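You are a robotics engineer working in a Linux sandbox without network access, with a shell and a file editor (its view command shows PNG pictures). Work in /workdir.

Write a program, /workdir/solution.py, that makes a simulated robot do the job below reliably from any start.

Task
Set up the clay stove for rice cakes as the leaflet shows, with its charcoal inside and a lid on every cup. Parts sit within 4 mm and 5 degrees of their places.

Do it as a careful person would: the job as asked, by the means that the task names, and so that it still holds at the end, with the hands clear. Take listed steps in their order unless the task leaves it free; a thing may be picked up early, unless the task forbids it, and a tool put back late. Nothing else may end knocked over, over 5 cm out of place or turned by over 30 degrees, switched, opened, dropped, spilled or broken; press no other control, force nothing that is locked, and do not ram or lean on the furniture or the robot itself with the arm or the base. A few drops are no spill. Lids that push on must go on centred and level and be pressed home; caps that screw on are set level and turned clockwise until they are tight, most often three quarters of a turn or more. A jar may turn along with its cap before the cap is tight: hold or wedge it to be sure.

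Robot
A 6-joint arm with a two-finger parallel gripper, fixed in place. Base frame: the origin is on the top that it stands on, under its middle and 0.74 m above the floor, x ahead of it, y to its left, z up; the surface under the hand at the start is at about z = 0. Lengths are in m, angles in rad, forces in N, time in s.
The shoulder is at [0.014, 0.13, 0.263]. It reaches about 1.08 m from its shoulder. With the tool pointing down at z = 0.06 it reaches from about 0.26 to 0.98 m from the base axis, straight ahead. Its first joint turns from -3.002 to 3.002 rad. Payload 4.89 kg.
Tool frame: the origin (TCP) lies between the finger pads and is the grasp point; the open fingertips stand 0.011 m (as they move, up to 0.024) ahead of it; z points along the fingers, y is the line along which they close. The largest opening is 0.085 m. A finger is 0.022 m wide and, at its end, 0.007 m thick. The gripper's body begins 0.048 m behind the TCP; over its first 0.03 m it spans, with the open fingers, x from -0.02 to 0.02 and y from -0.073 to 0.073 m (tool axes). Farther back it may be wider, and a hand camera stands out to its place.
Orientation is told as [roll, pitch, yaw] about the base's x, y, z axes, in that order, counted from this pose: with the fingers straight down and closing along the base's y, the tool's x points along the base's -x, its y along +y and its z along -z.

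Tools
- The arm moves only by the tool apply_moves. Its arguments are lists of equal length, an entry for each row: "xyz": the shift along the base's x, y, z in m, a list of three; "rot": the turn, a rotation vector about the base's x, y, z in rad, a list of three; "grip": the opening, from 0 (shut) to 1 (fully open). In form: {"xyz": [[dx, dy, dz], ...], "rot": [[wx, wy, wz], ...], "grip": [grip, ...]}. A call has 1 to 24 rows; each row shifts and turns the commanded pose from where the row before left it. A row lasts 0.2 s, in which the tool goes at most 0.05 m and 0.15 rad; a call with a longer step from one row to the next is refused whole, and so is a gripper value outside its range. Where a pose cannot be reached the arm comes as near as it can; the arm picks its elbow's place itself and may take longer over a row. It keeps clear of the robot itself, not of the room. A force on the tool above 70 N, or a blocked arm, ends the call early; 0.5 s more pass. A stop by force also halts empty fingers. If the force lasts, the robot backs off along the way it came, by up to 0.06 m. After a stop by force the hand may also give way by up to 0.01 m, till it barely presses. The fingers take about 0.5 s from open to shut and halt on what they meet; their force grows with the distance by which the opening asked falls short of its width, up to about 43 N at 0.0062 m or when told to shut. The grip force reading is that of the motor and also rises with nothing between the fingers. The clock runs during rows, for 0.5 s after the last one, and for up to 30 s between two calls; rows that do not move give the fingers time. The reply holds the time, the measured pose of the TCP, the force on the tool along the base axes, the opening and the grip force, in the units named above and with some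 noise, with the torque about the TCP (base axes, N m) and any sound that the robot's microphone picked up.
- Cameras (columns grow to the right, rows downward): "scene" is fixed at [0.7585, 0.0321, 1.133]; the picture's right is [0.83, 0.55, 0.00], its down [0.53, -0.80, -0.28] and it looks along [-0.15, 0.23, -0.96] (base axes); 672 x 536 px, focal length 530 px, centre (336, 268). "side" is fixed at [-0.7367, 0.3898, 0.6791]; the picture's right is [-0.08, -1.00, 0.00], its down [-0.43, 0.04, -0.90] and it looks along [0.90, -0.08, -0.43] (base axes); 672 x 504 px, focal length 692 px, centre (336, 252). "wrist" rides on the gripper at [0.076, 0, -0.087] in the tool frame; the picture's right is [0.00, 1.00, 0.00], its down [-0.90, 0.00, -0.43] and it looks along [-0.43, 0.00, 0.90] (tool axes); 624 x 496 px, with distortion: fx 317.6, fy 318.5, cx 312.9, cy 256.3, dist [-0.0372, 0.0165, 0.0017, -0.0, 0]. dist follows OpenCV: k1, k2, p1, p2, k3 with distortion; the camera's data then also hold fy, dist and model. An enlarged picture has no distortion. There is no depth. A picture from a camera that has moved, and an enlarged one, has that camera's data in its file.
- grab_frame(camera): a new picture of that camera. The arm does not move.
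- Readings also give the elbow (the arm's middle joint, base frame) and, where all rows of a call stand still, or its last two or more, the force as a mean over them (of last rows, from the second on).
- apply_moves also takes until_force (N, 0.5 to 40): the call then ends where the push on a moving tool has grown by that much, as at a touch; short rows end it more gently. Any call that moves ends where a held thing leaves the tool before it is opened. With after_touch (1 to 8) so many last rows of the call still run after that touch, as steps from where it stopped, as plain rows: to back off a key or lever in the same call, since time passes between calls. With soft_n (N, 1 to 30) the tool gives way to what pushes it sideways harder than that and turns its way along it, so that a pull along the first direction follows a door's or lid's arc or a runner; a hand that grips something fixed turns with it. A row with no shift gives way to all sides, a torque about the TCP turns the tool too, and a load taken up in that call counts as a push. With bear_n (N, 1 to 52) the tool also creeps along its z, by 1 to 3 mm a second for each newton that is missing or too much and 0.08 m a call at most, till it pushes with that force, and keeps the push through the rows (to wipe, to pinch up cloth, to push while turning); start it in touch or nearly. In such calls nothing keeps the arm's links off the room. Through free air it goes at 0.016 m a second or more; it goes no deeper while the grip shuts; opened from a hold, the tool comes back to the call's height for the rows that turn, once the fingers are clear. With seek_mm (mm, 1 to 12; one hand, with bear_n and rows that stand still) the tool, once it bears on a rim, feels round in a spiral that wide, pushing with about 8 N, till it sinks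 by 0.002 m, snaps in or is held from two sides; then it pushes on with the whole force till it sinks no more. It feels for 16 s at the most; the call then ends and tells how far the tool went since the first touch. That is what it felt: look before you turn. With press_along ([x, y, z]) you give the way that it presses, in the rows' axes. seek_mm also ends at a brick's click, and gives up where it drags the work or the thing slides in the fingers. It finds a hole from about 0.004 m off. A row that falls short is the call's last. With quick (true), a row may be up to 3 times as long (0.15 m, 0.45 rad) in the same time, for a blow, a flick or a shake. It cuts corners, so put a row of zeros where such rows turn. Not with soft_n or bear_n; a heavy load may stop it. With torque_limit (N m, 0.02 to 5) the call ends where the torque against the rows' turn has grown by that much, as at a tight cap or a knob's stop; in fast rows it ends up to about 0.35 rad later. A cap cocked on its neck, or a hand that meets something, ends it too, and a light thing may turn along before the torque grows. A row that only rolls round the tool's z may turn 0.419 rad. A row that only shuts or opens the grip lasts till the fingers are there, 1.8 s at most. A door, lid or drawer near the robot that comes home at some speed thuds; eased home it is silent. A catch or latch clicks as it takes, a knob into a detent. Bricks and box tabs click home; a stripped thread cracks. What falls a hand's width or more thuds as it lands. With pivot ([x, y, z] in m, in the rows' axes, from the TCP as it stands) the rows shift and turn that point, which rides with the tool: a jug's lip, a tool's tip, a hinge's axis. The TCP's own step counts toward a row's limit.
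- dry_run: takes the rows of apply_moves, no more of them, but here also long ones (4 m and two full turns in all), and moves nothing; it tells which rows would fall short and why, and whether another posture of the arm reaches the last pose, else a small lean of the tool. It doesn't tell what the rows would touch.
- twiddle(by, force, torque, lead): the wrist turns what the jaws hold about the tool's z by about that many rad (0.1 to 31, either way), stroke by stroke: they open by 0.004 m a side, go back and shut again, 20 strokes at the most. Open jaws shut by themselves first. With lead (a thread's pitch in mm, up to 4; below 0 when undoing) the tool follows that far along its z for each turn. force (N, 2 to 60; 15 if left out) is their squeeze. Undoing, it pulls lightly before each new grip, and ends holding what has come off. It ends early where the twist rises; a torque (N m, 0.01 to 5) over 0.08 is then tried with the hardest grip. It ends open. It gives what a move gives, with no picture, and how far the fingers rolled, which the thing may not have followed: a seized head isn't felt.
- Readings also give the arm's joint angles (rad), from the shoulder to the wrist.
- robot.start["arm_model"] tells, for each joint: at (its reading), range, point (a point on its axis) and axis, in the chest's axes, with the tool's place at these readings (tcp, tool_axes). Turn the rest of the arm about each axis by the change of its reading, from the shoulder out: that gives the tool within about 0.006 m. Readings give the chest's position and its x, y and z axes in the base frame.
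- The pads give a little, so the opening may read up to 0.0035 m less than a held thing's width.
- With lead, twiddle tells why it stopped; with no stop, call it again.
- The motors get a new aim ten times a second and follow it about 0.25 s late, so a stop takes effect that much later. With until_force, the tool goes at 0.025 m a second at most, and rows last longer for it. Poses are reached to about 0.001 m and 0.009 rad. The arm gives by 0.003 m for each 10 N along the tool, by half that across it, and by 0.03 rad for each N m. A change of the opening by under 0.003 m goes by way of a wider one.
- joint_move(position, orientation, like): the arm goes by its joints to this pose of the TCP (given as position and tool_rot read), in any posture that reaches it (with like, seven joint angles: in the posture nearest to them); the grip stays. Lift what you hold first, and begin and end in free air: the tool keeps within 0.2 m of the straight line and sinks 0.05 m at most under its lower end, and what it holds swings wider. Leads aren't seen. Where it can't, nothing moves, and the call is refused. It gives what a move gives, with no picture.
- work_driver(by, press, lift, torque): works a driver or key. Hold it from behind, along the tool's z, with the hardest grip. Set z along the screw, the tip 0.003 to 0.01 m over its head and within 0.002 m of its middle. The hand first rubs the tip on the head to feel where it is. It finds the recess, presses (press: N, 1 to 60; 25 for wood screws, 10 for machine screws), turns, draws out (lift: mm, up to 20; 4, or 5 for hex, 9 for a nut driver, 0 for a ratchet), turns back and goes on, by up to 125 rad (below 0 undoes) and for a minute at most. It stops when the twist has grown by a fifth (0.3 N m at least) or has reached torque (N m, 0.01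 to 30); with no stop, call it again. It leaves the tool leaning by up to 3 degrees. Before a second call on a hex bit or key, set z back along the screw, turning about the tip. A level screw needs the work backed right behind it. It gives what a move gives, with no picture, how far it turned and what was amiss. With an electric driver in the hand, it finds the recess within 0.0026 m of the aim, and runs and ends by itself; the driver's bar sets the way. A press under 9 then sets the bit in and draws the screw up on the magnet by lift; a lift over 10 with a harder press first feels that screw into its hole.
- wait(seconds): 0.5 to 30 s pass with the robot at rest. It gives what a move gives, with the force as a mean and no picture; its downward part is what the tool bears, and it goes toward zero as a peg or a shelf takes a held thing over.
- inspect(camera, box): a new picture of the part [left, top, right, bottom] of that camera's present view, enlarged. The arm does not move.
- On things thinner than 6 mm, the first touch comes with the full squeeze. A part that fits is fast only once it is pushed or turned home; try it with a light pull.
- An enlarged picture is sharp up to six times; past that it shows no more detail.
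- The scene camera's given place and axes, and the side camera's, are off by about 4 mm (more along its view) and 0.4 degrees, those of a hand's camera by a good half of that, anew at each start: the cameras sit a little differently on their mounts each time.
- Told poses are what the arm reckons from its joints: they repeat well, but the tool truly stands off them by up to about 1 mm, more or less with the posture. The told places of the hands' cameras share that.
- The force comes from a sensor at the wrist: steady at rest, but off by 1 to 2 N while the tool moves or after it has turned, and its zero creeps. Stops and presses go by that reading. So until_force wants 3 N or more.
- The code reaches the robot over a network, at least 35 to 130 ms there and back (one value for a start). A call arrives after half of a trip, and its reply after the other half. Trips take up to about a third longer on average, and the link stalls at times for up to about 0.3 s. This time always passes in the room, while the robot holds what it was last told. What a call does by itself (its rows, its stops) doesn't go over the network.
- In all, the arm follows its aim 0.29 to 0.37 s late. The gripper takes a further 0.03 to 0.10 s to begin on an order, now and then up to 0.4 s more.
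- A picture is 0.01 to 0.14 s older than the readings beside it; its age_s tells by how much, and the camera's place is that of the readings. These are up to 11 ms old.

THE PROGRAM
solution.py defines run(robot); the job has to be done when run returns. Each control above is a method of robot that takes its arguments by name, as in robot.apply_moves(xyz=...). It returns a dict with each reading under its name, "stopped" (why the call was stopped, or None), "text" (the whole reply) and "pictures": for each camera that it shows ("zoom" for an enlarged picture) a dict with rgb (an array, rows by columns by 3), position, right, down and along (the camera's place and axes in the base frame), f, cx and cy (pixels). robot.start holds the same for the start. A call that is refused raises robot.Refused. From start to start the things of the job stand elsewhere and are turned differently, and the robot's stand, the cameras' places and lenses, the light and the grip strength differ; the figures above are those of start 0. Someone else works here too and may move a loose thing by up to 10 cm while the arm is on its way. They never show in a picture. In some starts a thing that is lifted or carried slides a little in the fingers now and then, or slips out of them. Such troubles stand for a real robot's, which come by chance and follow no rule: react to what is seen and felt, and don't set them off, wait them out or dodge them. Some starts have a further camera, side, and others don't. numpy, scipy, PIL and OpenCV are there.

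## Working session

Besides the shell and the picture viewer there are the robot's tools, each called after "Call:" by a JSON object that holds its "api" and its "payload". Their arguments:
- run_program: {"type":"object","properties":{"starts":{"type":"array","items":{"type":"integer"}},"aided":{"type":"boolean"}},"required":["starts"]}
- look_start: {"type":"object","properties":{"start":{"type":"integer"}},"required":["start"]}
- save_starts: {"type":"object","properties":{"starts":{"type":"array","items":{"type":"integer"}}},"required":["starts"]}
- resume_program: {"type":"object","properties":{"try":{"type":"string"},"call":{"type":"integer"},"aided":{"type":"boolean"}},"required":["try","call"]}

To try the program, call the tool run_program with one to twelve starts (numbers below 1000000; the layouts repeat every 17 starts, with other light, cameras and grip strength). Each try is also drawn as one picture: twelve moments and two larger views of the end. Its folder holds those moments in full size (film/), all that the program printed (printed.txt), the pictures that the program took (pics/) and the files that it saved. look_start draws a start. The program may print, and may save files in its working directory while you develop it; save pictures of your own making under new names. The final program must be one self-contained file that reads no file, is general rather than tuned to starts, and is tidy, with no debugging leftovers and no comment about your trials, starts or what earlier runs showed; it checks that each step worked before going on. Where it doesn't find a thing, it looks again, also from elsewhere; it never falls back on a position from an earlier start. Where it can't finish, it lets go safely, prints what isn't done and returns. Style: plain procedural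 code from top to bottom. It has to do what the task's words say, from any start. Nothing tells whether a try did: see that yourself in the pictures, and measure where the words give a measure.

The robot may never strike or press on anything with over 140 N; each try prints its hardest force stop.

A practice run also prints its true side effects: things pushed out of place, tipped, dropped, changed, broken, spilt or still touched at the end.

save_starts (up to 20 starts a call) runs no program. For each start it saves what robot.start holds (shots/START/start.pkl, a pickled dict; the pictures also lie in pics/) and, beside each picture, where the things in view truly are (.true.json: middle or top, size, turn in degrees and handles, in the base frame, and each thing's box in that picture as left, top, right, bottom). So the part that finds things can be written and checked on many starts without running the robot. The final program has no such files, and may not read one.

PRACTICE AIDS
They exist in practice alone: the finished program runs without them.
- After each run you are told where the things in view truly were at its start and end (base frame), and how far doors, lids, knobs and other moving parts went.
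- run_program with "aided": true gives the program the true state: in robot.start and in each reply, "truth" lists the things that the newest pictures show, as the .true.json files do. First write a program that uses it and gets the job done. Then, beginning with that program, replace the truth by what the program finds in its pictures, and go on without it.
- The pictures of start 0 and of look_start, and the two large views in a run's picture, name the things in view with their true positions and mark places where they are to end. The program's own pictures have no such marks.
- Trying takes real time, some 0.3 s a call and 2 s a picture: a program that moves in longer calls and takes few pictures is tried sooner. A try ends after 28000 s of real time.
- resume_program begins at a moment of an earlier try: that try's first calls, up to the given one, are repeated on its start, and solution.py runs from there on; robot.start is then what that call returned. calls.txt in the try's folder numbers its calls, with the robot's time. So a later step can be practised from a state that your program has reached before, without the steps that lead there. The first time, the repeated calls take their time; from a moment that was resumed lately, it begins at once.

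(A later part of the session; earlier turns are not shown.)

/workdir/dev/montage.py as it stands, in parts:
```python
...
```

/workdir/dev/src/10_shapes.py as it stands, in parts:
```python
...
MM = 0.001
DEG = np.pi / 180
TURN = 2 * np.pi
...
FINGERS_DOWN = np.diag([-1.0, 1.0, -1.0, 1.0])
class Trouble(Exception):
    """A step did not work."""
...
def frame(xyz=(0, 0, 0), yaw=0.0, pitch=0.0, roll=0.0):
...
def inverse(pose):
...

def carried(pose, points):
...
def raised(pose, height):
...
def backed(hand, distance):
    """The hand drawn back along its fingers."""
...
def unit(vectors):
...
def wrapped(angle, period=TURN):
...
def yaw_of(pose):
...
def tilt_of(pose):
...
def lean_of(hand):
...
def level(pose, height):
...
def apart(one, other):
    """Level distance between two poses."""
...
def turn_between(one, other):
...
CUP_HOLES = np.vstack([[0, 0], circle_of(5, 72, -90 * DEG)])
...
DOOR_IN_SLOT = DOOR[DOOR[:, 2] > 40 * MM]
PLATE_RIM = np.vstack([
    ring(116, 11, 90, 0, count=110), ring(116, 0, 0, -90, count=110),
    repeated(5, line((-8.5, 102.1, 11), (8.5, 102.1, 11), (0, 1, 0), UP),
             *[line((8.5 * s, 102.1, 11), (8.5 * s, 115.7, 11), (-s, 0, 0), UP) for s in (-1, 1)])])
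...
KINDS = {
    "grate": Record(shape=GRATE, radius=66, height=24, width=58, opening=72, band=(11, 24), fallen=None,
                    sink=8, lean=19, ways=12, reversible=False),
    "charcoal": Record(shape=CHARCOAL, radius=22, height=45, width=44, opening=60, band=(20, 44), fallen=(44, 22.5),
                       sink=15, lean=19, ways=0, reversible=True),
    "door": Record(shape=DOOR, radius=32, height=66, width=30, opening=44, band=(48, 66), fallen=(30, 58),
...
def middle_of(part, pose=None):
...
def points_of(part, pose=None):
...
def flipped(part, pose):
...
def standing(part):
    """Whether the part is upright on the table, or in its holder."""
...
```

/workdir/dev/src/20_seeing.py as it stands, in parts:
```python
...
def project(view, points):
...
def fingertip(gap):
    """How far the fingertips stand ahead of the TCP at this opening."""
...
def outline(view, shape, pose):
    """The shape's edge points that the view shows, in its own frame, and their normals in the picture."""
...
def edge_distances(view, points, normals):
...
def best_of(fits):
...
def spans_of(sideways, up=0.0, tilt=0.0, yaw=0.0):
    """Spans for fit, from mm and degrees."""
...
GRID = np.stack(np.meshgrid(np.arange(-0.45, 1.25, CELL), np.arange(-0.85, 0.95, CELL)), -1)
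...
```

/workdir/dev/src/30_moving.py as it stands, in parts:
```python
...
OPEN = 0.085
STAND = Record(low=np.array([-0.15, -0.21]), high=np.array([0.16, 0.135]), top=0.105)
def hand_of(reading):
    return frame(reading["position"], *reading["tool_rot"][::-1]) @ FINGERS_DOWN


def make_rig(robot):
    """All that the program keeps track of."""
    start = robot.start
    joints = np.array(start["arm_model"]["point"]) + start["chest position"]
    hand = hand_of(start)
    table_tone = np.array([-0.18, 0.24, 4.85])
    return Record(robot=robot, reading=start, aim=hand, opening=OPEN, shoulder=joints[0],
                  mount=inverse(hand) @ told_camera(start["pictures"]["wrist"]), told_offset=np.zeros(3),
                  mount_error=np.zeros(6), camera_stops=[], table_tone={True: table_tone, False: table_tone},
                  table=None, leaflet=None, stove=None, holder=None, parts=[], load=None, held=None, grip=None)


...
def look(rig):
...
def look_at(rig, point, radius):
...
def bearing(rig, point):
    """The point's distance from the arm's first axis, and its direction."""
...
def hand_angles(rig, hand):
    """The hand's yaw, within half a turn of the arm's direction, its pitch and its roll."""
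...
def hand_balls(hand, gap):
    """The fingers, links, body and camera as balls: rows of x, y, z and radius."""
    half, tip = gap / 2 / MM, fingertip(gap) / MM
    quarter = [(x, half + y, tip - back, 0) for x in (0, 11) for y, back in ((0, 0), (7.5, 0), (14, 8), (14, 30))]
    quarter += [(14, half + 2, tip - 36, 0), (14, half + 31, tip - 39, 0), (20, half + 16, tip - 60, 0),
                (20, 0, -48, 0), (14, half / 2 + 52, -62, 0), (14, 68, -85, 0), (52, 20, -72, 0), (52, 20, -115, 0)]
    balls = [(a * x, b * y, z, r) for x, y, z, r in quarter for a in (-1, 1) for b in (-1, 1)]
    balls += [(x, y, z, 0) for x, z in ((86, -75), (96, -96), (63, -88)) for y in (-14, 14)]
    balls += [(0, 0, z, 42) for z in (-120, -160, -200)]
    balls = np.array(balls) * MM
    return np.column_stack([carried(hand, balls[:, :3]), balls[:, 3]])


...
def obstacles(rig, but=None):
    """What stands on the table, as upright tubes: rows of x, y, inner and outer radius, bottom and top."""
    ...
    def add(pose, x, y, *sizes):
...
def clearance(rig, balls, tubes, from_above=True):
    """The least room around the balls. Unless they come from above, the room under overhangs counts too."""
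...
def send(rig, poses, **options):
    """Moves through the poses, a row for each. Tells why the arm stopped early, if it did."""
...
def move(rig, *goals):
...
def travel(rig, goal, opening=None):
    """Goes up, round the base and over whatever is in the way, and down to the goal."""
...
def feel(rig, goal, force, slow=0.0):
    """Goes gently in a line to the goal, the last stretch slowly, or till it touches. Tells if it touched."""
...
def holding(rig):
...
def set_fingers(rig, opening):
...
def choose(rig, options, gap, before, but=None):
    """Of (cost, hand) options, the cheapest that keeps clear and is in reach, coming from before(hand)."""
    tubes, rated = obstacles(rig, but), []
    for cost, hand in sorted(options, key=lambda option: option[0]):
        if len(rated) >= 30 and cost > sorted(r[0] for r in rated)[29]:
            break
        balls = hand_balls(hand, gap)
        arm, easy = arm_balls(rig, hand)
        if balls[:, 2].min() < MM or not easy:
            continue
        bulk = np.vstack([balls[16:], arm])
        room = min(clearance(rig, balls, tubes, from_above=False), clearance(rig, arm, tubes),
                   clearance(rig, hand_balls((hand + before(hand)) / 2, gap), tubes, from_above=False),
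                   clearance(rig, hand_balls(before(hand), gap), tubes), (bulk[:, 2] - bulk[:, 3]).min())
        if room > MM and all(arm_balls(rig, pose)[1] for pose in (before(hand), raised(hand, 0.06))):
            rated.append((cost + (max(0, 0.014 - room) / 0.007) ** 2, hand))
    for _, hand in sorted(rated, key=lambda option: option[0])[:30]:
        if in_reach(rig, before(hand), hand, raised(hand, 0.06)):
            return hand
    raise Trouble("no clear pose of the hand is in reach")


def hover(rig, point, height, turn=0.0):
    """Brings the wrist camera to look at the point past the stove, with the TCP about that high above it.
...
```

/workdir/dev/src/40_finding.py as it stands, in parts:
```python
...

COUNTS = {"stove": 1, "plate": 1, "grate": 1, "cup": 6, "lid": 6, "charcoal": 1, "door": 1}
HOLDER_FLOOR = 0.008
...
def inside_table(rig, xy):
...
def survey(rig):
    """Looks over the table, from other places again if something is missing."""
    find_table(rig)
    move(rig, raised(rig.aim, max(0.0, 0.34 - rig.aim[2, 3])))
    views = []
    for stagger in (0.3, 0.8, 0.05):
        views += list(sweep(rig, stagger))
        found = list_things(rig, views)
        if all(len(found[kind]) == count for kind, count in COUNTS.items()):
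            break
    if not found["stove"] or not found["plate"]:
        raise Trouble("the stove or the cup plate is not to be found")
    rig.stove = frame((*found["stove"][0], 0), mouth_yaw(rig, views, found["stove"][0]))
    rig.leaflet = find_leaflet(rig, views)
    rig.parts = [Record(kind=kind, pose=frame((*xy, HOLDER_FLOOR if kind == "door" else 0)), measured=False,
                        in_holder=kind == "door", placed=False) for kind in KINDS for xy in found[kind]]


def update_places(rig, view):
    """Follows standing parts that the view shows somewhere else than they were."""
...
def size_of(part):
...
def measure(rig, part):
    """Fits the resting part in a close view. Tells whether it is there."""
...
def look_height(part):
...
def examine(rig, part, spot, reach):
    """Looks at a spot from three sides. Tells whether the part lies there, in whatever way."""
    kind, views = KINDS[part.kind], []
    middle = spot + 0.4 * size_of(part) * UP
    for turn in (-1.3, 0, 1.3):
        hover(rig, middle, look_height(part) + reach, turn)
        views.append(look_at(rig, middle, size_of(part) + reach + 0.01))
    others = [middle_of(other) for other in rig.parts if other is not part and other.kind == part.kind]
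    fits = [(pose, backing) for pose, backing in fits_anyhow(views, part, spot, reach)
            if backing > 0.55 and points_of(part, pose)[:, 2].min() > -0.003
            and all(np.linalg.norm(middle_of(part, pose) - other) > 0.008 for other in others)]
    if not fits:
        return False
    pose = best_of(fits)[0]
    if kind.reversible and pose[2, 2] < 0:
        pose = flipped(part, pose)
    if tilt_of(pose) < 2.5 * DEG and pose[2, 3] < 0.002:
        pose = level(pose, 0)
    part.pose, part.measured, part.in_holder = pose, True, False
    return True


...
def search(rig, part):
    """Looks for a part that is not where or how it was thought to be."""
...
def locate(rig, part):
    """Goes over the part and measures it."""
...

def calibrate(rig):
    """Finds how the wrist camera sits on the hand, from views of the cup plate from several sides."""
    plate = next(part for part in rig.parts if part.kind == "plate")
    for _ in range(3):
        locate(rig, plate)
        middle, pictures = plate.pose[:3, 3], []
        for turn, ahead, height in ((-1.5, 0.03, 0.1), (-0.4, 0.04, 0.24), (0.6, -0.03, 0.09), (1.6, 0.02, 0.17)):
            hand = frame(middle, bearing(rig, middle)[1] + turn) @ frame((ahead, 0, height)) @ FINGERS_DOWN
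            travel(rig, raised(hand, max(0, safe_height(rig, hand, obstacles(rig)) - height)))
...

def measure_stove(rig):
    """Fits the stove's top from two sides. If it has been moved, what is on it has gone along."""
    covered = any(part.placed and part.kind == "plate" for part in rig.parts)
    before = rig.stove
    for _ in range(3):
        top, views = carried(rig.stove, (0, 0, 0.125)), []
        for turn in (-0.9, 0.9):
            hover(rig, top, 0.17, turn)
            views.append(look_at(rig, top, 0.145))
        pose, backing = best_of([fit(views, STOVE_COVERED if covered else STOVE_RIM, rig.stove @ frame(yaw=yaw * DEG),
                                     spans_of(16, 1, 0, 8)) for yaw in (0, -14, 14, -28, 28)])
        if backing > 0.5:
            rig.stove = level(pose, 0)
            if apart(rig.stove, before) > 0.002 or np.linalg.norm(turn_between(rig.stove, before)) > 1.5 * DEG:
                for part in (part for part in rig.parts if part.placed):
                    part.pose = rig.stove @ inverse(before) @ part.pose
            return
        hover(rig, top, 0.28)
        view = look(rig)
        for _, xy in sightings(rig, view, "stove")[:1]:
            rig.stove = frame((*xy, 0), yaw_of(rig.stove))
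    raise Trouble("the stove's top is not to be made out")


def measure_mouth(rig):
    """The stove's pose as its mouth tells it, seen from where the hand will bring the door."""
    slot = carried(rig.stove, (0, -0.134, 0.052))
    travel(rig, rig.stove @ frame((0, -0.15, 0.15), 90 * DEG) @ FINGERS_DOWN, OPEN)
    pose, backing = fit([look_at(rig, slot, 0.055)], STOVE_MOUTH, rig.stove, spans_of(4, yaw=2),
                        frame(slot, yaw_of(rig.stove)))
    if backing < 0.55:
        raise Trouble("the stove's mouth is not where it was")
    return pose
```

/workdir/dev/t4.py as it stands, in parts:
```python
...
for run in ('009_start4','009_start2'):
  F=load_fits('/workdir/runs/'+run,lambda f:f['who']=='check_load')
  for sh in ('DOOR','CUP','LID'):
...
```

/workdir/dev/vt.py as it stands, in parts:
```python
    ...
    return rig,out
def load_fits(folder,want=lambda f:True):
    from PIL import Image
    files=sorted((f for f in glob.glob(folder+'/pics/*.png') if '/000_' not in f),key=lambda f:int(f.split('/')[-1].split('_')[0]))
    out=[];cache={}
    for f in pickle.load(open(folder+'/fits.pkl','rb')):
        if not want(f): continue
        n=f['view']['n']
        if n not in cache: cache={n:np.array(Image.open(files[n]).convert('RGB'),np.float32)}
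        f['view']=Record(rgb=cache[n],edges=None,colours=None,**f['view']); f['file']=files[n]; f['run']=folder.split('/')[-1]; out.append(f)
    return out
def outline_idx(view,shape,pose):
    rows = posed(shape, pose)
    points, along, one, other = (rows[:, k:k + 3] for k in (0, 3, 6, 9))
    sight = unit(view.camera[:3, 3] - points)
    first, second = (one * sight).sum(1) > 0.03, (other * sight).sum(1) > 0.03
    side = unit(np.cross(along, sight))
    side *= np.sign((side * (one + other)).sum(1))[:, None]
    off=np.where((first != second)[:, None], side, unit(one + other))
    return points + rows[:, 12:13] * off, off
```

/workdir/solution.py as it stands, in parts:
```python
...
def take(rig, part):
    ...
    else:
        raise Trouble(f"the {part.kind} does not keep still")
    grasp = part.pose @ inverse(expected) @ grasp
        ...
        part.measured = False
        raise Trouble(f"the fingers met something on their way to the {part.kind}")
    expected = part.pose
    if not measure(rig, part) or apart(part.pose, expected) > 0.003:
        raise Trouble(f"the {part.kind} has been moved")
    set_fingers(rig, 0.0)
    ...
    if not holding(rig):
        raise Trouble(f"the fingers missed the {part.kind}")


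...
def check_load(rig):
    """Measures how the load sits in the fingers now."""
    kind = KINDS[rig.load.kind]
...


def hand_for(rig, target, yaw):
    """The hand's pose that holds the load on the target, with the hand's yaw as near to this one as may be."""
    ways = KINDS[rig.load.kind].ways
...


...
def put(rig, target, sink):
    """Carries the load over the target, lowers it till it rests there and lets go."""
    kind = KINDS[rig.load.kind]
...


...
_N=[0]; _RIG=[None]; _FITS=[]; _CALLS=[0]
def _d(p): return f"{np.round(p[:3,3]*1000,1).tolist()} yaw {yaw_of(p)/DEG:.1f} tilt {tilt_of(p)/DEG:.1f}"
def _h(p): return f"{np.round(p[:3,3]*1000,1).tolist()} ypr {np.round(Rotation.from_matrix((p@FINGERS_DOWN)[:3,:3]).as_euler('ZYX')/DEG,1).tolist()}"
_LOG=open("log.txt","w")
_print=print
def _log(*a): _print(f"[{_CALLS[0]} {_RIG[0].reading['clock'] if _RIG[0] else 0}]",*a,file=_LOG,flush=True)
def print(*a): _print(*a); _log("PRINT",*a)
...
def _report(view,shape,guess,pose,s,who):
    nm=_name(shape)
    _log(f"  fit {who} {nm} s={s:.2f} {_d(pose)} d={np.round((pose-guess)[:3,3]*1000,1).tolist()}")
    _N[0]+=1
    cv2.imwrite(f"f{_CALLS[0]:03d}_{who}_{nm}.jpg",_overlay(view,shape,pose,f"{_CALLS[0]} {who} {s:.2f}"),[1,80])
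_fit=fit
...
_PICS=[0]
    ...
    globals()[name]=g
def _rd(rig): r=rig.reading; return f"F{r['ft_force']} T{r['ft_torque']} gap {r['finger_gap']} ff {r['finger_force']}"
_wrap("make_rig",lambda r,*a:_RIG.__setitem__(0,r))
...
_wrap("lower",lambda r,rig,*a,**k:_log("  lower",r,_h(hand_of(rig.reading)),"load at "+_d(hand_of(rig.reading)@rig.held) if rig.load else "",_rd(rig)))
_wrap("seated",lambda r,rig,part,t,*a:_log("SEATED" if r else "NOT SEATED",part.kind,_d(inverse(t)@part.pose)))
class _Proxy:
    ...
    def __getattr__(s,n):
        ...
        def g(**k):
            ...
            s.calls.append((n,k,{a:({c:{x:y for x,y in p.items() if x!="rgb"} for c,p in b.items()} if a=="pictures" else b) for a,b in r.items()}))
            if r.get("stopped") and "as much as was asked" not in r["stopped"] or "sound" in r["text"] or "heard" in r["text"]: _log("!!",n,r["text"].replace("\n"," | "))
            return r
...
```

```bash
cd /workdir/dev && sed -i 's/bulk = np.vstack(\[balls\[16:\], arm\])/bulk = np.vstack([balls[32:], arm])/; s/"""The fingers, links, body and camera as balls: rows of x, y, z and radius."""/"""The fingers (the first 32), links, body and camera as balls: rows of x, y, z and radius."""/' src/30_moving.py && cat > src/50_steps.py <<'EOF'


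# ---------------------------------------------------------------- taking

LOOK_BACK = 0.055


def usual_grasps(part):
    """Grasps with which the part can go straight into its place, as (cost, hand)."""
    kind = KINDS[part.kind]
    if part.kind == "plate":
        grips = [(turn, 0, 0.036 if turn % 72 else -0.036) for turn in range(0, 360, 36)]
    elif part.kind == "door":
        grips = [(turn, lean, 0) for turn in (90, 270) for lean in (-7, -17, -27)]
    else:
        leans = (0, 6, -6, 12, -12, 17, -17, 22, -22, 27, -27, 32, -32, 37, -37, 44)
        grips = [(turn, lean, 0) for turn in range(0, 360, 10) for lean in leans]
    for turn, lean, aside in np.array(grips) * (DEG, DEG, 1):
        tips = kind.band[0] * MM + 0.01 * abs(np.sin(lean))
        middle = (tips + kind.band[1] * MM) / 2
        pads = part.pose @ frame(yaw=turn) @ frame((0, aside, middle), pitch=lean) @ FINGERS_DOWN
        yield 4 * abs(lean), backed(pads, fingertip(kind.width * MM) - (middle - tips) / np.cos(lean))


def fallen_grasps(part):
    """Slanting grasps across a fallen part, as (cost, hand): the cheapest leave most room to turn it upright."""
    width, height = np.array(KINDS[part.kind].fallen) * MM
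    floor = points_of(part)[:, 2].min()
    poses = [(0, part.pose)]
    if part.kind == "charcoal":
        by_ends = part.pose @ frame((0, height, height), roll=90 * DEG)
        poses += [(0, flipped(part, part.pose)), (15, by_ends)]
    for cost, pose in poses:
        turns = (90, 270) if part.kind == "door" else (0, 180) if cost else range(0, 360, 10)
        for turn, lean in product(turns, range(-180, 180, 6)):
            pads = pose @ frame((0, 0, height), turn * DEG, lean * DEG) @ FINGERS_DOWN
            if lean_of(pads) < 62 * DEG and abs(pads[2, 1]) < 0.6:
                hand = backed(pads, fingertip(width) - 0.008)
                lacking = max(floor, 0) + 0.0015 - hand_balls(hand, width)[:32, 2].min()
                if lacking < 0.012:
                    yield cost + 4 * abs(lean) * DEG + 5 * abs(pads[2, 1]), raised(hand, max(0, lacking))


def plan_grasp(rig, part):
    """The hand's pose on the part, and how the fingers hold it."""
    kind = KINDS[part.kind]

    def best(grasps, width, opening, usual):
        direction = bearing(rig, part.pose[:3, 3])[1]
        options = [(cost + lean_of(hand) + abs(wrapped(yaw_of(hand @ FINGERS_DOWN) - direction)) / 2, hand)
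                   for cost, hand in grasps if lean_of(hand) < 66 * DEG]
        hand = choose(rig, options, opening * MM, lambda hand: backed(hand, LOOK_BACK), but=part)
        return hand, Record(width=width * MM, opening=opening * MM, usual=usual)

    if not kind.fallen or tilt_of(part.pose) < 50 * DEG:
        try:
            return best(usual_grasps(part), kind.width, kind.opening, True)
        except Trouble:
            if not kind.fallen:
                raise
    return best(fallen_grasps(part), kind.fallen[0], kind.fallen[0] + 12, part.kind == "door")


def shifted(part, expected):
    """How far any of the part's edges lies from where it was expected."""
    return np.linalg.norm(points_of(part) - points_of(part, expected), axis=1).max()


def take(rig, part):
    """Looks at the part from close by till it is where it was expected, then grips it."""
    kind = KINDS[part.kind]
    for _ in range(6):
        if kind.ways and not part.measured:
            locate(rig, part)
        (grasp, rig.grip), expected = plan_grasp(rig, part), part.pose
        travel(rig, backed(grasp, LOOK_BACK), rig.grip.opening)
        update_places(rig, look(rig))
        if shifted(part, expected) > 0.03:
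            continue
        if not measure(rig, part):
            search(rig, part)
        elif shifted(part, expected) < 0.007:
            break
    else:
        raise Trouble(f"the {part.kind} does not keep still")
    grasp, expected = part.pose @ inverse(expected) @ grasp, part.pose
    if standing(part):
        move(rig, backed(grasp, (kind.height - kind.band[0] + 10) * MM))
    if feel(rig, grasp, 5, slow=0.003) and np.linalg.norm((rig.aim - grasp)[:3, 3]) > 0.002:
        raise Trouble(f"the fingers met something on their way to the {part.kind}")
    if standing(part) and (not measure(rig, part) or shifted(part, expected) > 0.004):
        raise Trouble(f"the {part.kind} has been moved")
    set_fingers(rig, 0.0)
    rig.load, rig.held = part, inverse(hand_of(rig.reading)) @ part.pose
    if not holding(rig):
        raise Trouble(f"the fingers missed the {part.kind}")


def lift_clear(rig):
    """Draws the load out of its holder, or out from under the robot's stand or the stove's rim."""
    part = rig.load
    if part.in_holder:
        part.in_holder = False
        move(rig, raised(rig.aim, 0.03))
    middle = middle_of(part)
    room = np.linalg.norm((points_of(part) - middle)[:, :2], axis=1).max()
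    for edge, margin in ((np.clip(middle[:2], STAND.low, STAND.high), 0.025), (rig.stove[:2, 3], 0.126)):
        lacking = room + margin - np.linalg.norm(middle[:2] - edge)
        if lacking > 0 and middle[2] < 0.04:
            shift, tubes = lacking * unit(middle[:2] - edge), obstacles(rig)
            near = np.linalg.norm(tubes[:, :2] - middle[:2] - shift, axis=1) - tubes[:, 3] < room + 0.006
            lifted = raised(rig.aim, 0.007 + tubes[near, 5].max(initial=0.003))
            move(rig, lifted, frame((*shift, 0)) @ lifted)


def check_load(rig):
    """Measures how the load sits in the fingers now."""
    part, kind = rig.load, KINDS[rig.load.kind]
    if not holding(rig):
        raise Trouble(f"the {part.kind} has slipped out")
    view = look_at(rig, middle_of(part, rig.aim @ rig.held), (max(kind.radius, kind.height / 2) + 14) * MM)
    pads = frame(carried(view.hand, (0, 0, fingertip(view.gap) - 0.006)), yaw_of(view.hand))
    for slide, droop in ((7, 8), (12, 25)):
        spans = (slide * MM, 2 * MM, slide * MM, droop / 3 * DEG, droop * DEG, 3 * DEG if kind.ways else 0)
        pose, backing = fit([view], kind.shape, view.hand @ rig.held, spans, pads)
        if backing > 0.6:
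            rig.held = inverse(view.hand) @ pose
            return
    raise Trouble(f"the {part.kind} does not sit in the fingers as it did")


# ---------------------------------------------------------------- putting

def let_go(rig):
    part = rig.load
    part.pose, part.measured = hand_of(rig.reading) @ rig.held, False
    set_fingers(rig, rig.grip.opening)
    rig.load = None
    move(rig, backed(rig.aim, LOOK_BACK))


def hand_for(rig, target, yaw):
    """The hand's pose that holds the load on the target, with the hand's yaw as near to this one as may be."""
    ways = KINDS[rig.load.kind].ways
    turn = wrapped(yaw - yaw_of(target @ inverse(rig.held) @ FINGERS_DOWN))
    if ways:
        turn -= wrapped(turn, TURN / ways)
    return target @ frame(yaw=turn) @ inverse(rig.held)


def put(rig, target):
    """Carries the load over the target, lowers it till it rests there and lets go."""
    part, kind = rig.load, KINDS[rig.load.kind]
    yaw, depth = hand_angles(rig, rig.aim)[0], (kind.sink + 8) * MM
    hands = [hand_for(rig, target, yaw + turn) for turn in np.arange(kind.ways or 36) * TURN / (kind.ways or 36)]
    if part.kind == "door":
        hands = [max(hands, key=lambda hand: apart(backed(hand, 0.1), rig.stove))]
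    hand = choose(rig, [(abs(hand_angles(rig, hand)[0] - yaw) / 2, hand) for hand in hands],
                  rig.grip.opening, lambda hand: raised(hand, depth))
    yaw = hand_angles(rig, hand)[0]
    travel(rig, raised(hand, depth + 0.01))
    for x, y in ((0, 0), (0, 0), (0, 1), (0, -1), (1, 0), (-1, 0)):
        check_load(rig)
        hand = hand_for(rig, target @ frame((1.2 * x * MM, 1.2 * y * MM, 0)), yaw)
        move(rig, raised(hand, depth))
        touched = feel(rig, raised(hand, -0.005), 4, slow=0.008)
        short = rig.reading["position"][2] - hand[2, 3]
        if touched and short < 0.002:
            let_go(rig)
            return
        move(rig, raised(hand, depth + 0.004))
    raise Trouble(f"the {part.kind} does not go down into its place")


def free_spots(rig, radius):
    """The clearest places on the table near the hand, as (cost, xy)."""
    tubes, rated = obstacles(rig), []
    for xy in GRID[::12, ::12].reshape(-1, 2):
        if 0.34 < bearing(rig, xy)[0] < 0.8 and inside_table(rig, xy) > radius + 0.07:
            room = clearance(rig, np.array([[*xy, 0, 0]]), tubes + [0, 0, 0, 0, 0, 1]) - radius
            rated.append((3 * np.linalg.norm(xy - rig.aim[:2, 3]) + (max(0, 0.06 - room) / 0.025) ** 2, xy))
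    return sorted(rated, key=lambda option: option[0])[:10]


def park(rig):
    """Sets the load down on the table, as nearly upright as the hand can turn it."""
    part, options = rig.load, []
    yaw, pitch, roll = hand_angles(rig, inverse(rig.held))
    if not rig.grip.usual:
        pitch, roll = 0, 0
    spots = free_spots(rig, size_of(part))
    for turn, tip in product(range(-180, 180, 30), range(-60, 61, 5)):
        hand = frame((0, 0, 0), yaw_of(rig.aim @ FINGERS_DOWN) + turn * DEG, pitch + tip * DEG, roll) @ FINGERS_DOWN
        pose = hand @ rig.held
        tilt = min(tilt_of(pose), np.pi - tilt_of(pose)) if KINDS[part.kind].reversible else tilt_of(pose)
        foot = np.append(middle_of(part, pose)[:2], points_of(part, pose)[:, 2].min())
        if lean_of(hand) < 62 * DEG:
            options += [(cost + 12 * tilt + lean_of(hand) + abs(turn) / 120, frame(np.append(xy, 0) - foot) @ hand)
                        for cost, xy in spots]
    hand = choose(rig, options, rig.grip.opening, lambda hand: raised(hand, 0.025))
    travel(rig, raised(hand, 0.025))
    for _ in range(3):
        if rig.aim[2, 3] > hand[2, 3] + 0.002:
            feel(rig, raised(hand, -0.005), 4, slow=0.008)
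    let_go(rig)
    part.pose = frame(middle_of(part) * [1, 1, 0], yaw_of(part.pose))


# ---------------------------------------------------------------- the job

def make_places():
    """The leaflet's places in its order. Each lies on another one or on the stove, at a height above the table."""
    def place(name, kind, on, x, y, height):
        return Record(name=name, kind=kind, on=on, offset=frame((x * MM, y * MM, 0)), height=height * MM,
                      part=None, mishaps=0)

    grate = place("the grate", "grate", None, 0, 0, 50)
    charcoal = place("the charcoal", "charcoal", grate, 0, 0, 59.8)
    door = place("the door", "door", None, 0, -133.7, 12)
    plate = place("the cup plate", "plate", None, 0, 0, 125)
    cups = [place(f"cup {k + 1}", "cup", plate, *hole, 121.8) for k, hole in enumerate(CUP_HOLES)]
    lids = [place(f"lid {k + 1}", "lid", cup, 0, 0, 140) for k, cup in enumerate(cups)]
    return [grate, charcoal, door, plate, *cups, *lids]


def filled(place):
    return place.part is not None and place.part.placed


def target_of(rig, place):
    return level((place.on.part.pose if place.on else rig.stove) @ place.offset, place.height)


def check_seat(rig, place):
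    """Measures the part in its place, and notes whether it sits right."""
    part, kind, target = place.part, KINDS[place.kind], target_of(rig, place)
    view = look_at(rig, carried(target, (0, 0, kind.height * MM * 0.7)), (kind.radius + 16) * MM)
    shape = {"door": DOOR_IN_SLOT, "plate": PLATE_RIM}.get(part.kind, kind.shape)
    pose, backing = fit([view], shape, target, spans_of(5, 4, 1 if part.kind == "door" else 6, 6 if kind.ways else 0))
    twist = abs(wrapped(yaw_of(pose) - yaw_of(target))) if kind.ways else 0
    part.measured = backing > 0.55
    part.pose = pose if part.measured else target
    part.placed = (part.measured and np.linalg.norm(middle_of(part) - middle_of(part, target)) < 0.003
                   and max(tilt_of(pose), twist) < 3.5 * DEG)


def review(rig, places):
    """Looks again at the stove and at all on it that can be seen."""
    measure_stove(rig)
    covered = any(filled(place) and place.kind == "plate" for place in places)
    for place in filter(filled, places):
        burdened = any(filled(other) and other.on is place for other in places)
        if not burdened and not (covered and place.kind == "charcoal"):
            top = carried(target_of(rig, place), (0, 0, KINDS[place.kind].height * MM))
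            facing = yaw_of(rig.stove) + 90 * DEG - bearing(rig, top)[1] if place.kind == "door" else 0
            for turn in (0, 0.5):
                hover(rig, top, look_height(place.part), facing + turn)
                check_seat(rig, place)
                if filled(place):
                    break


def install(rig, place):
    """Brings a part to its place. One that is badly held for that is first stood on the table and taken anew."""
    if place.part is None:
        loose = [part for part in rig.parts if part.kind == place.kind and not part.used]
        if not loose:
            raise Trouble(f"no {place.kind} is left to take")
        place.part = min(loose, key=lambda part: bearing(rig, part.pose[:3, 3])[0])
        place.part.used = True
    if place.kind == "door":
        rig.mouth = measure_mouth(rig)
    for _ in range(5):
        take(rig, place.part)
        lift_clear(rig)
        if rig.grip.usual and lean_of(inverse(rig.held)) < KINDS[place.kind].lean * DEG:
            put(rig, level(rig.mouth @ place.offset, place.height) if place.kind == "door" else target_of(rig, place))
            check_seat(rig, place)
            break
        park(rig)
    if not filled(place):
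        raise Trouble("it does not sit right")


def free_hand(rig):
    """Sets down what the hand still holds, or opens it and draws it back. Tells whether a part has been lost."""
    part = rig.load
    if part and holding(rig):
        park(rig)
        return False
    if part:
        part.pose, part.measured, rig.load = rig.aim @ rig.held, False, None
        set_fingers(rig, rig.grip.opening)
    move(rig, backed(rig.aim, 0.04))
    return part is not None


def assemble(rig, places):
    """Fills the places in their order, and again wherever the closing review finds something amiss."""
    upset = False
    for _ in range(4):
        while not all(map(filled, places)):
            place = next(place for place in places if not filled(place))
            try:
                if upset:
                    if free_hand(rig):
                        search(rig, place.part)
                    measure_stove(rig)
                    upset = False
                install(rig, place)
            except Trouble as trouble:
                print(f"Trouble with {place.name}: {trouble}.")
                upset, place.mishaps = True, place.mishaps + 1
                if place.mishaps >= 7:
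                    raise
        review(rig, places)
        if all(map(filled, places)):
            return
    raise Trouble("the parts do not stay in their places")


def withdraw(rig):
    """Leaves nothing in the hand, and the hand well above everything."""
    try:
        if rig.load:
            free_hand(rig)
    except Trouble:
        if rig.load and holding(rig):
            feel(rig, raised(rig.aim, -rig.aim[2, 3]), 4)
            let_go(rig)
    distance, direction = bearing(rig, rig.aim[:3, 3])
    xy = rig.shoulder[:2] + np.clip(distance, 0.4, 0.6) * np.array([np.cos(direction), np.sin(direction)])
    travel(rig, frame((*xy, 0.36), direction) @ FINGERS_DOWN, OPEN)


def run(robot):
    rig, places = make_rig(robot), make_places()
    try:
        survey(rig)
        calibrate(rig)
        measure_stove(rig)
        assemble(rig, places)
    except (Trouble, robot.Refused) as trouble:
        print(f"Stopping: {trouble}.")
    try:
        withdraw(rig)
    except (Trouble, robot.Refused) as trouble:
        print(f"The hand could not be drawn back: {trouble}.")
    missing = [place.name for place in places if not filled(place)]
    print("Not in place: " + ", ".join(missing) + "." if missing else "The stove is set up.")
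EOF
sed -i 's/in_holder=kind == "door", placed=False)/in_holder=kind == "door", used=False, placed=False)/' src/40_finding.py
cat > tail.py <<'EOF'


# ======================= development logging (not part of the program)
import pickle as _pk, traceback as _tb, sys as _sys, os as _os, time as _time
_RIG=[None]; _FITS=[]; _CALLS=[0]; _PICS=[0]; _ANY=[]
def _d(p): return f"{np.round(p[:3,3]*1000,1).tolist()} yaw {yaw_of(p)/DEG:.1f} tilt {tilt_of(p)/DEG:.1f}"
def _h(p): return f"{np.round(p[:3,3]*1000,1).tolist()} ypr {np.round(Rotation.from_matrix((p@FINGERS_DOWN)[:3,:3]).as_euler('ZYX')/DEG,1).tolist()}"
_LOG=open("log.txt","w")
_print=print
def _log(*a): _print(f"[{_CALLS[0]} {_RIG[0].reading['clock'] if _RIG[0] else 0}]",*a,file=_LOG,flush=True)
def print(*a):
    if not str(a[0]).startswith("Trouble"): _print(*a)
    _log("PRINT",*a)
def _overlay(view,shape,pose,txt):
    im=(255*(view.rgb[:,:,::-1]/255)**0.75).astype(np.uint8).copy()
    pts,n=outline(view,shape,pose)
    if len(pts):
        P=carried(pose,pts); d=edge_distances(view,P,n)
        for u,k in zip(project(view,P),d): cv2.circle(im,(int(round(u[0]*8)),int(round(u[1]*8))),12,(255,255,0) if k<2.1 else (255,0,255),-1,cv2.LINE_AA,3)
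    cv2.putText(im,txt,(3,480),0,0.7,(0,255,255),2); return cv2.resize(im,(624,496))
def _name(shape): return next((k for k,v in globals().items() if v is shape and k.isupper()),"?")
def _report(views,shape,guess,pose,s,who):
    nm=_name(shape)
    _log(f"  fit {who} {nm} s={s:.2f} {_d(pose)} d={np.round((pose-guess)[:3,3]*1000,1).tolist()}")
    cv2.imwrite(f"f{_CALLS[0]:03d}_{who}_{nm}.jpg",np.hstack([_overlay(v,shape,pose,f"{_CALLS[0]} {who} {s:.2f}") for v in views]),[1,80])
def _slim(views): return [{x:y for x,y in vars(v).items() if x not in("rgb","edges","colours")} for v in views]
_fit=fit; _PEND=[]
def fit(views,shape,guess,*a,**k):
    pose,s=_fit(views,shape,guess,*a,**k); f=_sys._getframe(1)
    while f.f_code.co_name[0]=="<": f=f.f_back
    who=f.f_code.co_name
    if who!="fits_anyhow":
        _FITS.append(dict(call=_CALLS[0],who=who,views=_slim(views),shape=_name(shape),guess=guess,a=a,k=k,pose=pose,s=s))
        _PEND.append((views,shape,guess,pose,s,who))
        if who not in("measure","measure_stove"): _flush()
    return pose,s
def _flush():
    if _PEND: _report(*max(_PEND,key=lambda f:f[4])); _PEND.clear()
_mv=make_view
def make_view(picture,*a,**k):
    v=_mv(picture,*a,**k); v.n=picture.get("_n"); return v
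def _wrap(name,after):
    f=globals()[name]
    def g(*a,**k):
        r=f(*a,**k); _flush(); after(r,*a,**k); return r
    globals()[name]=g
def _state(rig): return _pk.dumps({k:v for k,v in vars(rig).items() if k not in("robot",)})
def _any(r,views,part,spot,reach):
    _ANY.append(dict(call=_CALLS[0],views=_slim(views),kind=part.kind,spot=spot,reach=reach,fits=r,rig=_state(_RIG[0]),index=[p is part for p in _RIG[0].parts].index(True)))
    _log("  ANY",np.round(spot*1000).tolist(),reach,[round(s,2) for _,s in r]); _report(views,KINDS[part.kind].shape,frame(spot),*best_of(r),"anyhow")
def _rd(rig): r=rig.reading; return f"F{r['ft_force']} gap {r['finger_gap']} ff {r['finger_force']}"
_wrap("fits_anyhow",_any)
_wrap("make_rig",lambda r,*a:_RIG.__setitem__(0,r))
_wrap("survey",lambda r,rig:(_log("stove",_d(rig.stove),"leaflet",rig.leaflet is not None and _d(rig.leaflet)),_log([(p.kind,*np.round(p.pose[:2,3]*1000).astype(int).tolist()) for p in rig.parts])))
_wrap("calibrate",lambda r,rig:_log("calib",np.round(rig.told_offset*1000,2),np.round(rig.mount_error*1000,2)))
_wrap("take",lambda r,rig,part,*a:_log("TOOK",part.kind,"" if rig.grip.usual else "FALLEN",_h(rig.aim),_rd(rig)))
_wrap("check_load",lambda r,rig:_log("  held",_d(FINGERS_DOWN@rig.held),_rd(rig)))
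_wrap("park",lambda r,rig:_log("PARKED",_h(rig.aim)))
_wrap("feel",lambda r,rig,*a,**k:_log("  lower",r,_h(hand_of(rig.reading)),"load at "+_d(hand_of(rig.reading)@rig.held) if rig.load else "",_rd(rig)))
_wrap("check_seat",lambda r,rig,pl:_log("SEATED" if filled(pl) else "NOT SEATED",pl.name,_d(inverse(target_of(rig,pl))@pl.part.pose)))
_pg=plan_grasp
def plan_grasp(rig,part):
    try: return _pg(rig,part)
    except Trouble:
        _pk.dump((_state(rig),[p is part for p in rig.parts].index(True)),open(f"nograsp{_CALLS[0]}.pkl","wb")); raise
class _Proxy:
    def __init__(s,r): s._r=r; s.start=r.start; s.Refused=r.Refused; s.calls=[]
    def __getattr__(s,n):
        f=getattr(s._r,n)
        def g(**k):
            _flush(); r=f(**k); _CALLS[0]+=1
            for p in r.get("pictures",{}).values(): p["_n"]=_PICS[0]; _PICS[0]+=1
            s.calls.append((n,k,{a:({c:{x:y for x,y in p.items() if x!="rgb"} for c,p in b.items()} if a=="pictures" else b) for a,b in r.items()}))
            if r.get("stopped") and "as much as was asked" not in r["stopped"] or "heard" in r["text"]: _log("!!",n,r.get("position"),r.get("ft_force"),[l[:90] for l in r["text"].split("\n") if "heard" in l or "stopped" in l])
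            return r
        return g
_run=run
def run(robot):
    p=_Proxy(robot)
    try: _run(p)
    except Exception: print(_tb.format_exc())
    _log("cpu",round(_time.process_time()))
    for n,o in dict(fits=_FITS,calls=p.calls,start=robot.start,any=_ANY).items(): _pk.dump(o,open(n+".pkl","wb"))
EOF
cat > drops.py <<'EOF'

# ======================= development only: drop things on purpose to practise recovery
_DROP=dict(grate=0.35,charcoal=0.8,door=0.8,plate=0.35,cup=0.4,lid=0.4)
_dice=[None]; _done=set(); _legs=run_legs
def run_legs(rig,legs):
    if _dice[0] is None: _dice[0]=np.random.default_rng(int(np.asarray(rig.robot.start["pictures"]["wrist"]["rgb"]).sum())); 
    if rig.load and _sys._getframe(2).f_code.co_name=="put" and _sys._getframe(1).f_code.co_name=="travel" and id(rig.load) not in _done:
        _done.add(id(rig.load))
        if _dice[0].random()<_DROP[rig.load.kind]:
            poses=[p for l in legs for p in l]; n=int(_dice[0].integers(3,min(len(poses)-3,17))); poses=[rig.aim]+poses[:n+3]; rows=list(zip(poses,poses[1:]))
            rig.reading=rig.robot.apply_moves(xyz=[(b[:3,3]-a[:3,3]).tolist() for a,b in rows],rot=[turn_between(a,b).tolist() for a,b in rows],grip=[0.0]*n+[float(rig.grip.width+0.008)/OPEN]*3)
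            rig.aim=hand_of(rig.reading); send(rig,[rig.aim]*2); _log("PRINT DROPPED",rig.load.kind,_h(poses[n]))
            raise Trouble("dropped on purpose")
    _legs(rig,legs)
EOF
python3 - <<'EOF'
s=open('vt.py').read()
a=s.index("def load_fits"); b=s.index("def outline_idx")
s=s[:a]+'''def load_fits(folder,want=lambda f:True,name='fits'):
    from PIL import Image
    files=sorted((f for f in glob.glob(folder+'/pics/*.png') if '/000_' not in f),key=lambda f:int(f.split('/')[-1].split('_')[0]))
    out=[];cache={}
    for f in pickle.load(open(folder+f'/{name}.pkl','rb')):
        if not want(f): continue
        vs=[]
        for v in f.get('views') or [f['view']]:
            n=v['n']
            if n not in cache: cache[n]=Record(rgb=np.array(Image.open(files[n]).convert('RGB'),np.float32),edges=None,colours=None,**v)
            vs.append(cache[n])
        f['views']=vs; f['view']=vs[0]; f['run']=folder.split('/')[-1]; out.append(f)
    return out
'''+s[b:]
open('vt.py','w').write(s)
EOF
cat > t7.py <<'EOF'
from vt import *
import collections
S=collections.defaultdict(list); t0=time.time()
for run in sorted(glob.glob('/workdir/runs/010*'))[::2]:
    for f in load_fits(run,lambda f:f['who'] in('check_load','seated') ):
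        v=f['view']; sh=globals()[f['shape']]; ways=f['shape'] not in('CUP','LID','CHARCOAL')
        if f['who']=='check_load':
            pads=frame(carried(v.hand,(0,0,fingertip(v.gap)-0.006)),yaw_of(v.hand))
            pose,s=fit([v],sh,f['guess'],(7*MM,2*MM,7*MM,2.7*DEG,8*DEG,3*DEG*ways),pads)
        else: pose,s=fit([v],sh,f['guess'],*f['a'])
        d=inverse(frame(yaw=yaw_of(v.hand@FINGERS_DOWN)))[:3,:3]
        S[f['who'],f['shape']].append([s,*(d@(pose-f['guess'])[:3,3]*1000),*(d@turn_between(f['guess'],pose)/DEG)[:2]])
for k,v in S.items(): v=np.array(v); print(k,len(v),'min s %.2f'%v[:,0].min(),'med',np.median(v,0),'mad',1.5*np.median(abs(v-np.median(v,0)),0)[1:])
print(time.time()-t0)
EOF
python3 t7.py
```

```text
('check_load', 'GRATE') 6 min s 0.98 med [ 1.   -0.14 -0.31  0.23 -0.1  -0.  ] mad [0.48 0.18 0.36 0.19 0.04]
('seated', 'GRATE') 6 min s 0.99 med [ 0.99  0.15 -0.15  0.02 -0.06  0.03] mad [0.22 0.37 0.12 0.13 0.08]
('check_load', 'CHARCOAL') 6 min s 0.83 med [ 0.9  -0.2   0.1  -0.19 -0.05  0.26] mad [0.24 0.29 0.14 0.09 0.07]
('seated', 'CHARCOAL') 6 min s 0.88 med [ 0.9  -0.33 -0.02  0.04 -0.03  0.23] mad [0.35 0.45 0.15 0.43 0.58]
('check_load', 'DOOR') 7 min s 0.95 med [ 1.   -0.15  0.1  -0.33  0.03  0.46] mad [0.37 0.09 0.08 0.13 0.08]
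('seated', 'DOOR_IN_SLOT') 6 min s 1.00 med [ 1.    1.2  -0.29 -0.09 -0.02 -1.5 ] mad [0.18 0.45 0.07 0.04 0.29]
('check_load', 'PLATE') 7 min s 0.85 med [ 0.88  0.61 -0.05 -0.2  -0.1  -0.16] mad [0.38 0.24 0.25 0.16 0.07]
('seated', 'PLATE') 6 min s 0.87 med [ 0.89  0.15 -0.05 -0.08 -0.17 -0.03] mad [0.23 0.06 0.14 0.09 0.05]
('check_load', 'CUP') 37 min s 0.83 med [ 0.92 -0.1  -0.02  0.01  0.04  0.28] mad [0.29 0.56 0.22 0.34 0.14]
('seated', 'CUP') 36 min s 0.96 med [ 0.99  0.41  0.09 -0.09  0.05  0.03] mad [0.42 0.3  0.14 0.09 0.06]
('check_load', 'LID') 36 min s 0.78 med [ 0.93 -0.07 -0.01  0.15 -0.01  0.13] mad [0.16 0.45 0.25 0.16 0.13]
('seated', 'LID') 36 min s 0.81 med [ 0.93  0.32  0.    0.07 -0.03  0.11] mad [0.33 0.33 0.19 0.08 0.06]
22.41317081451416
```

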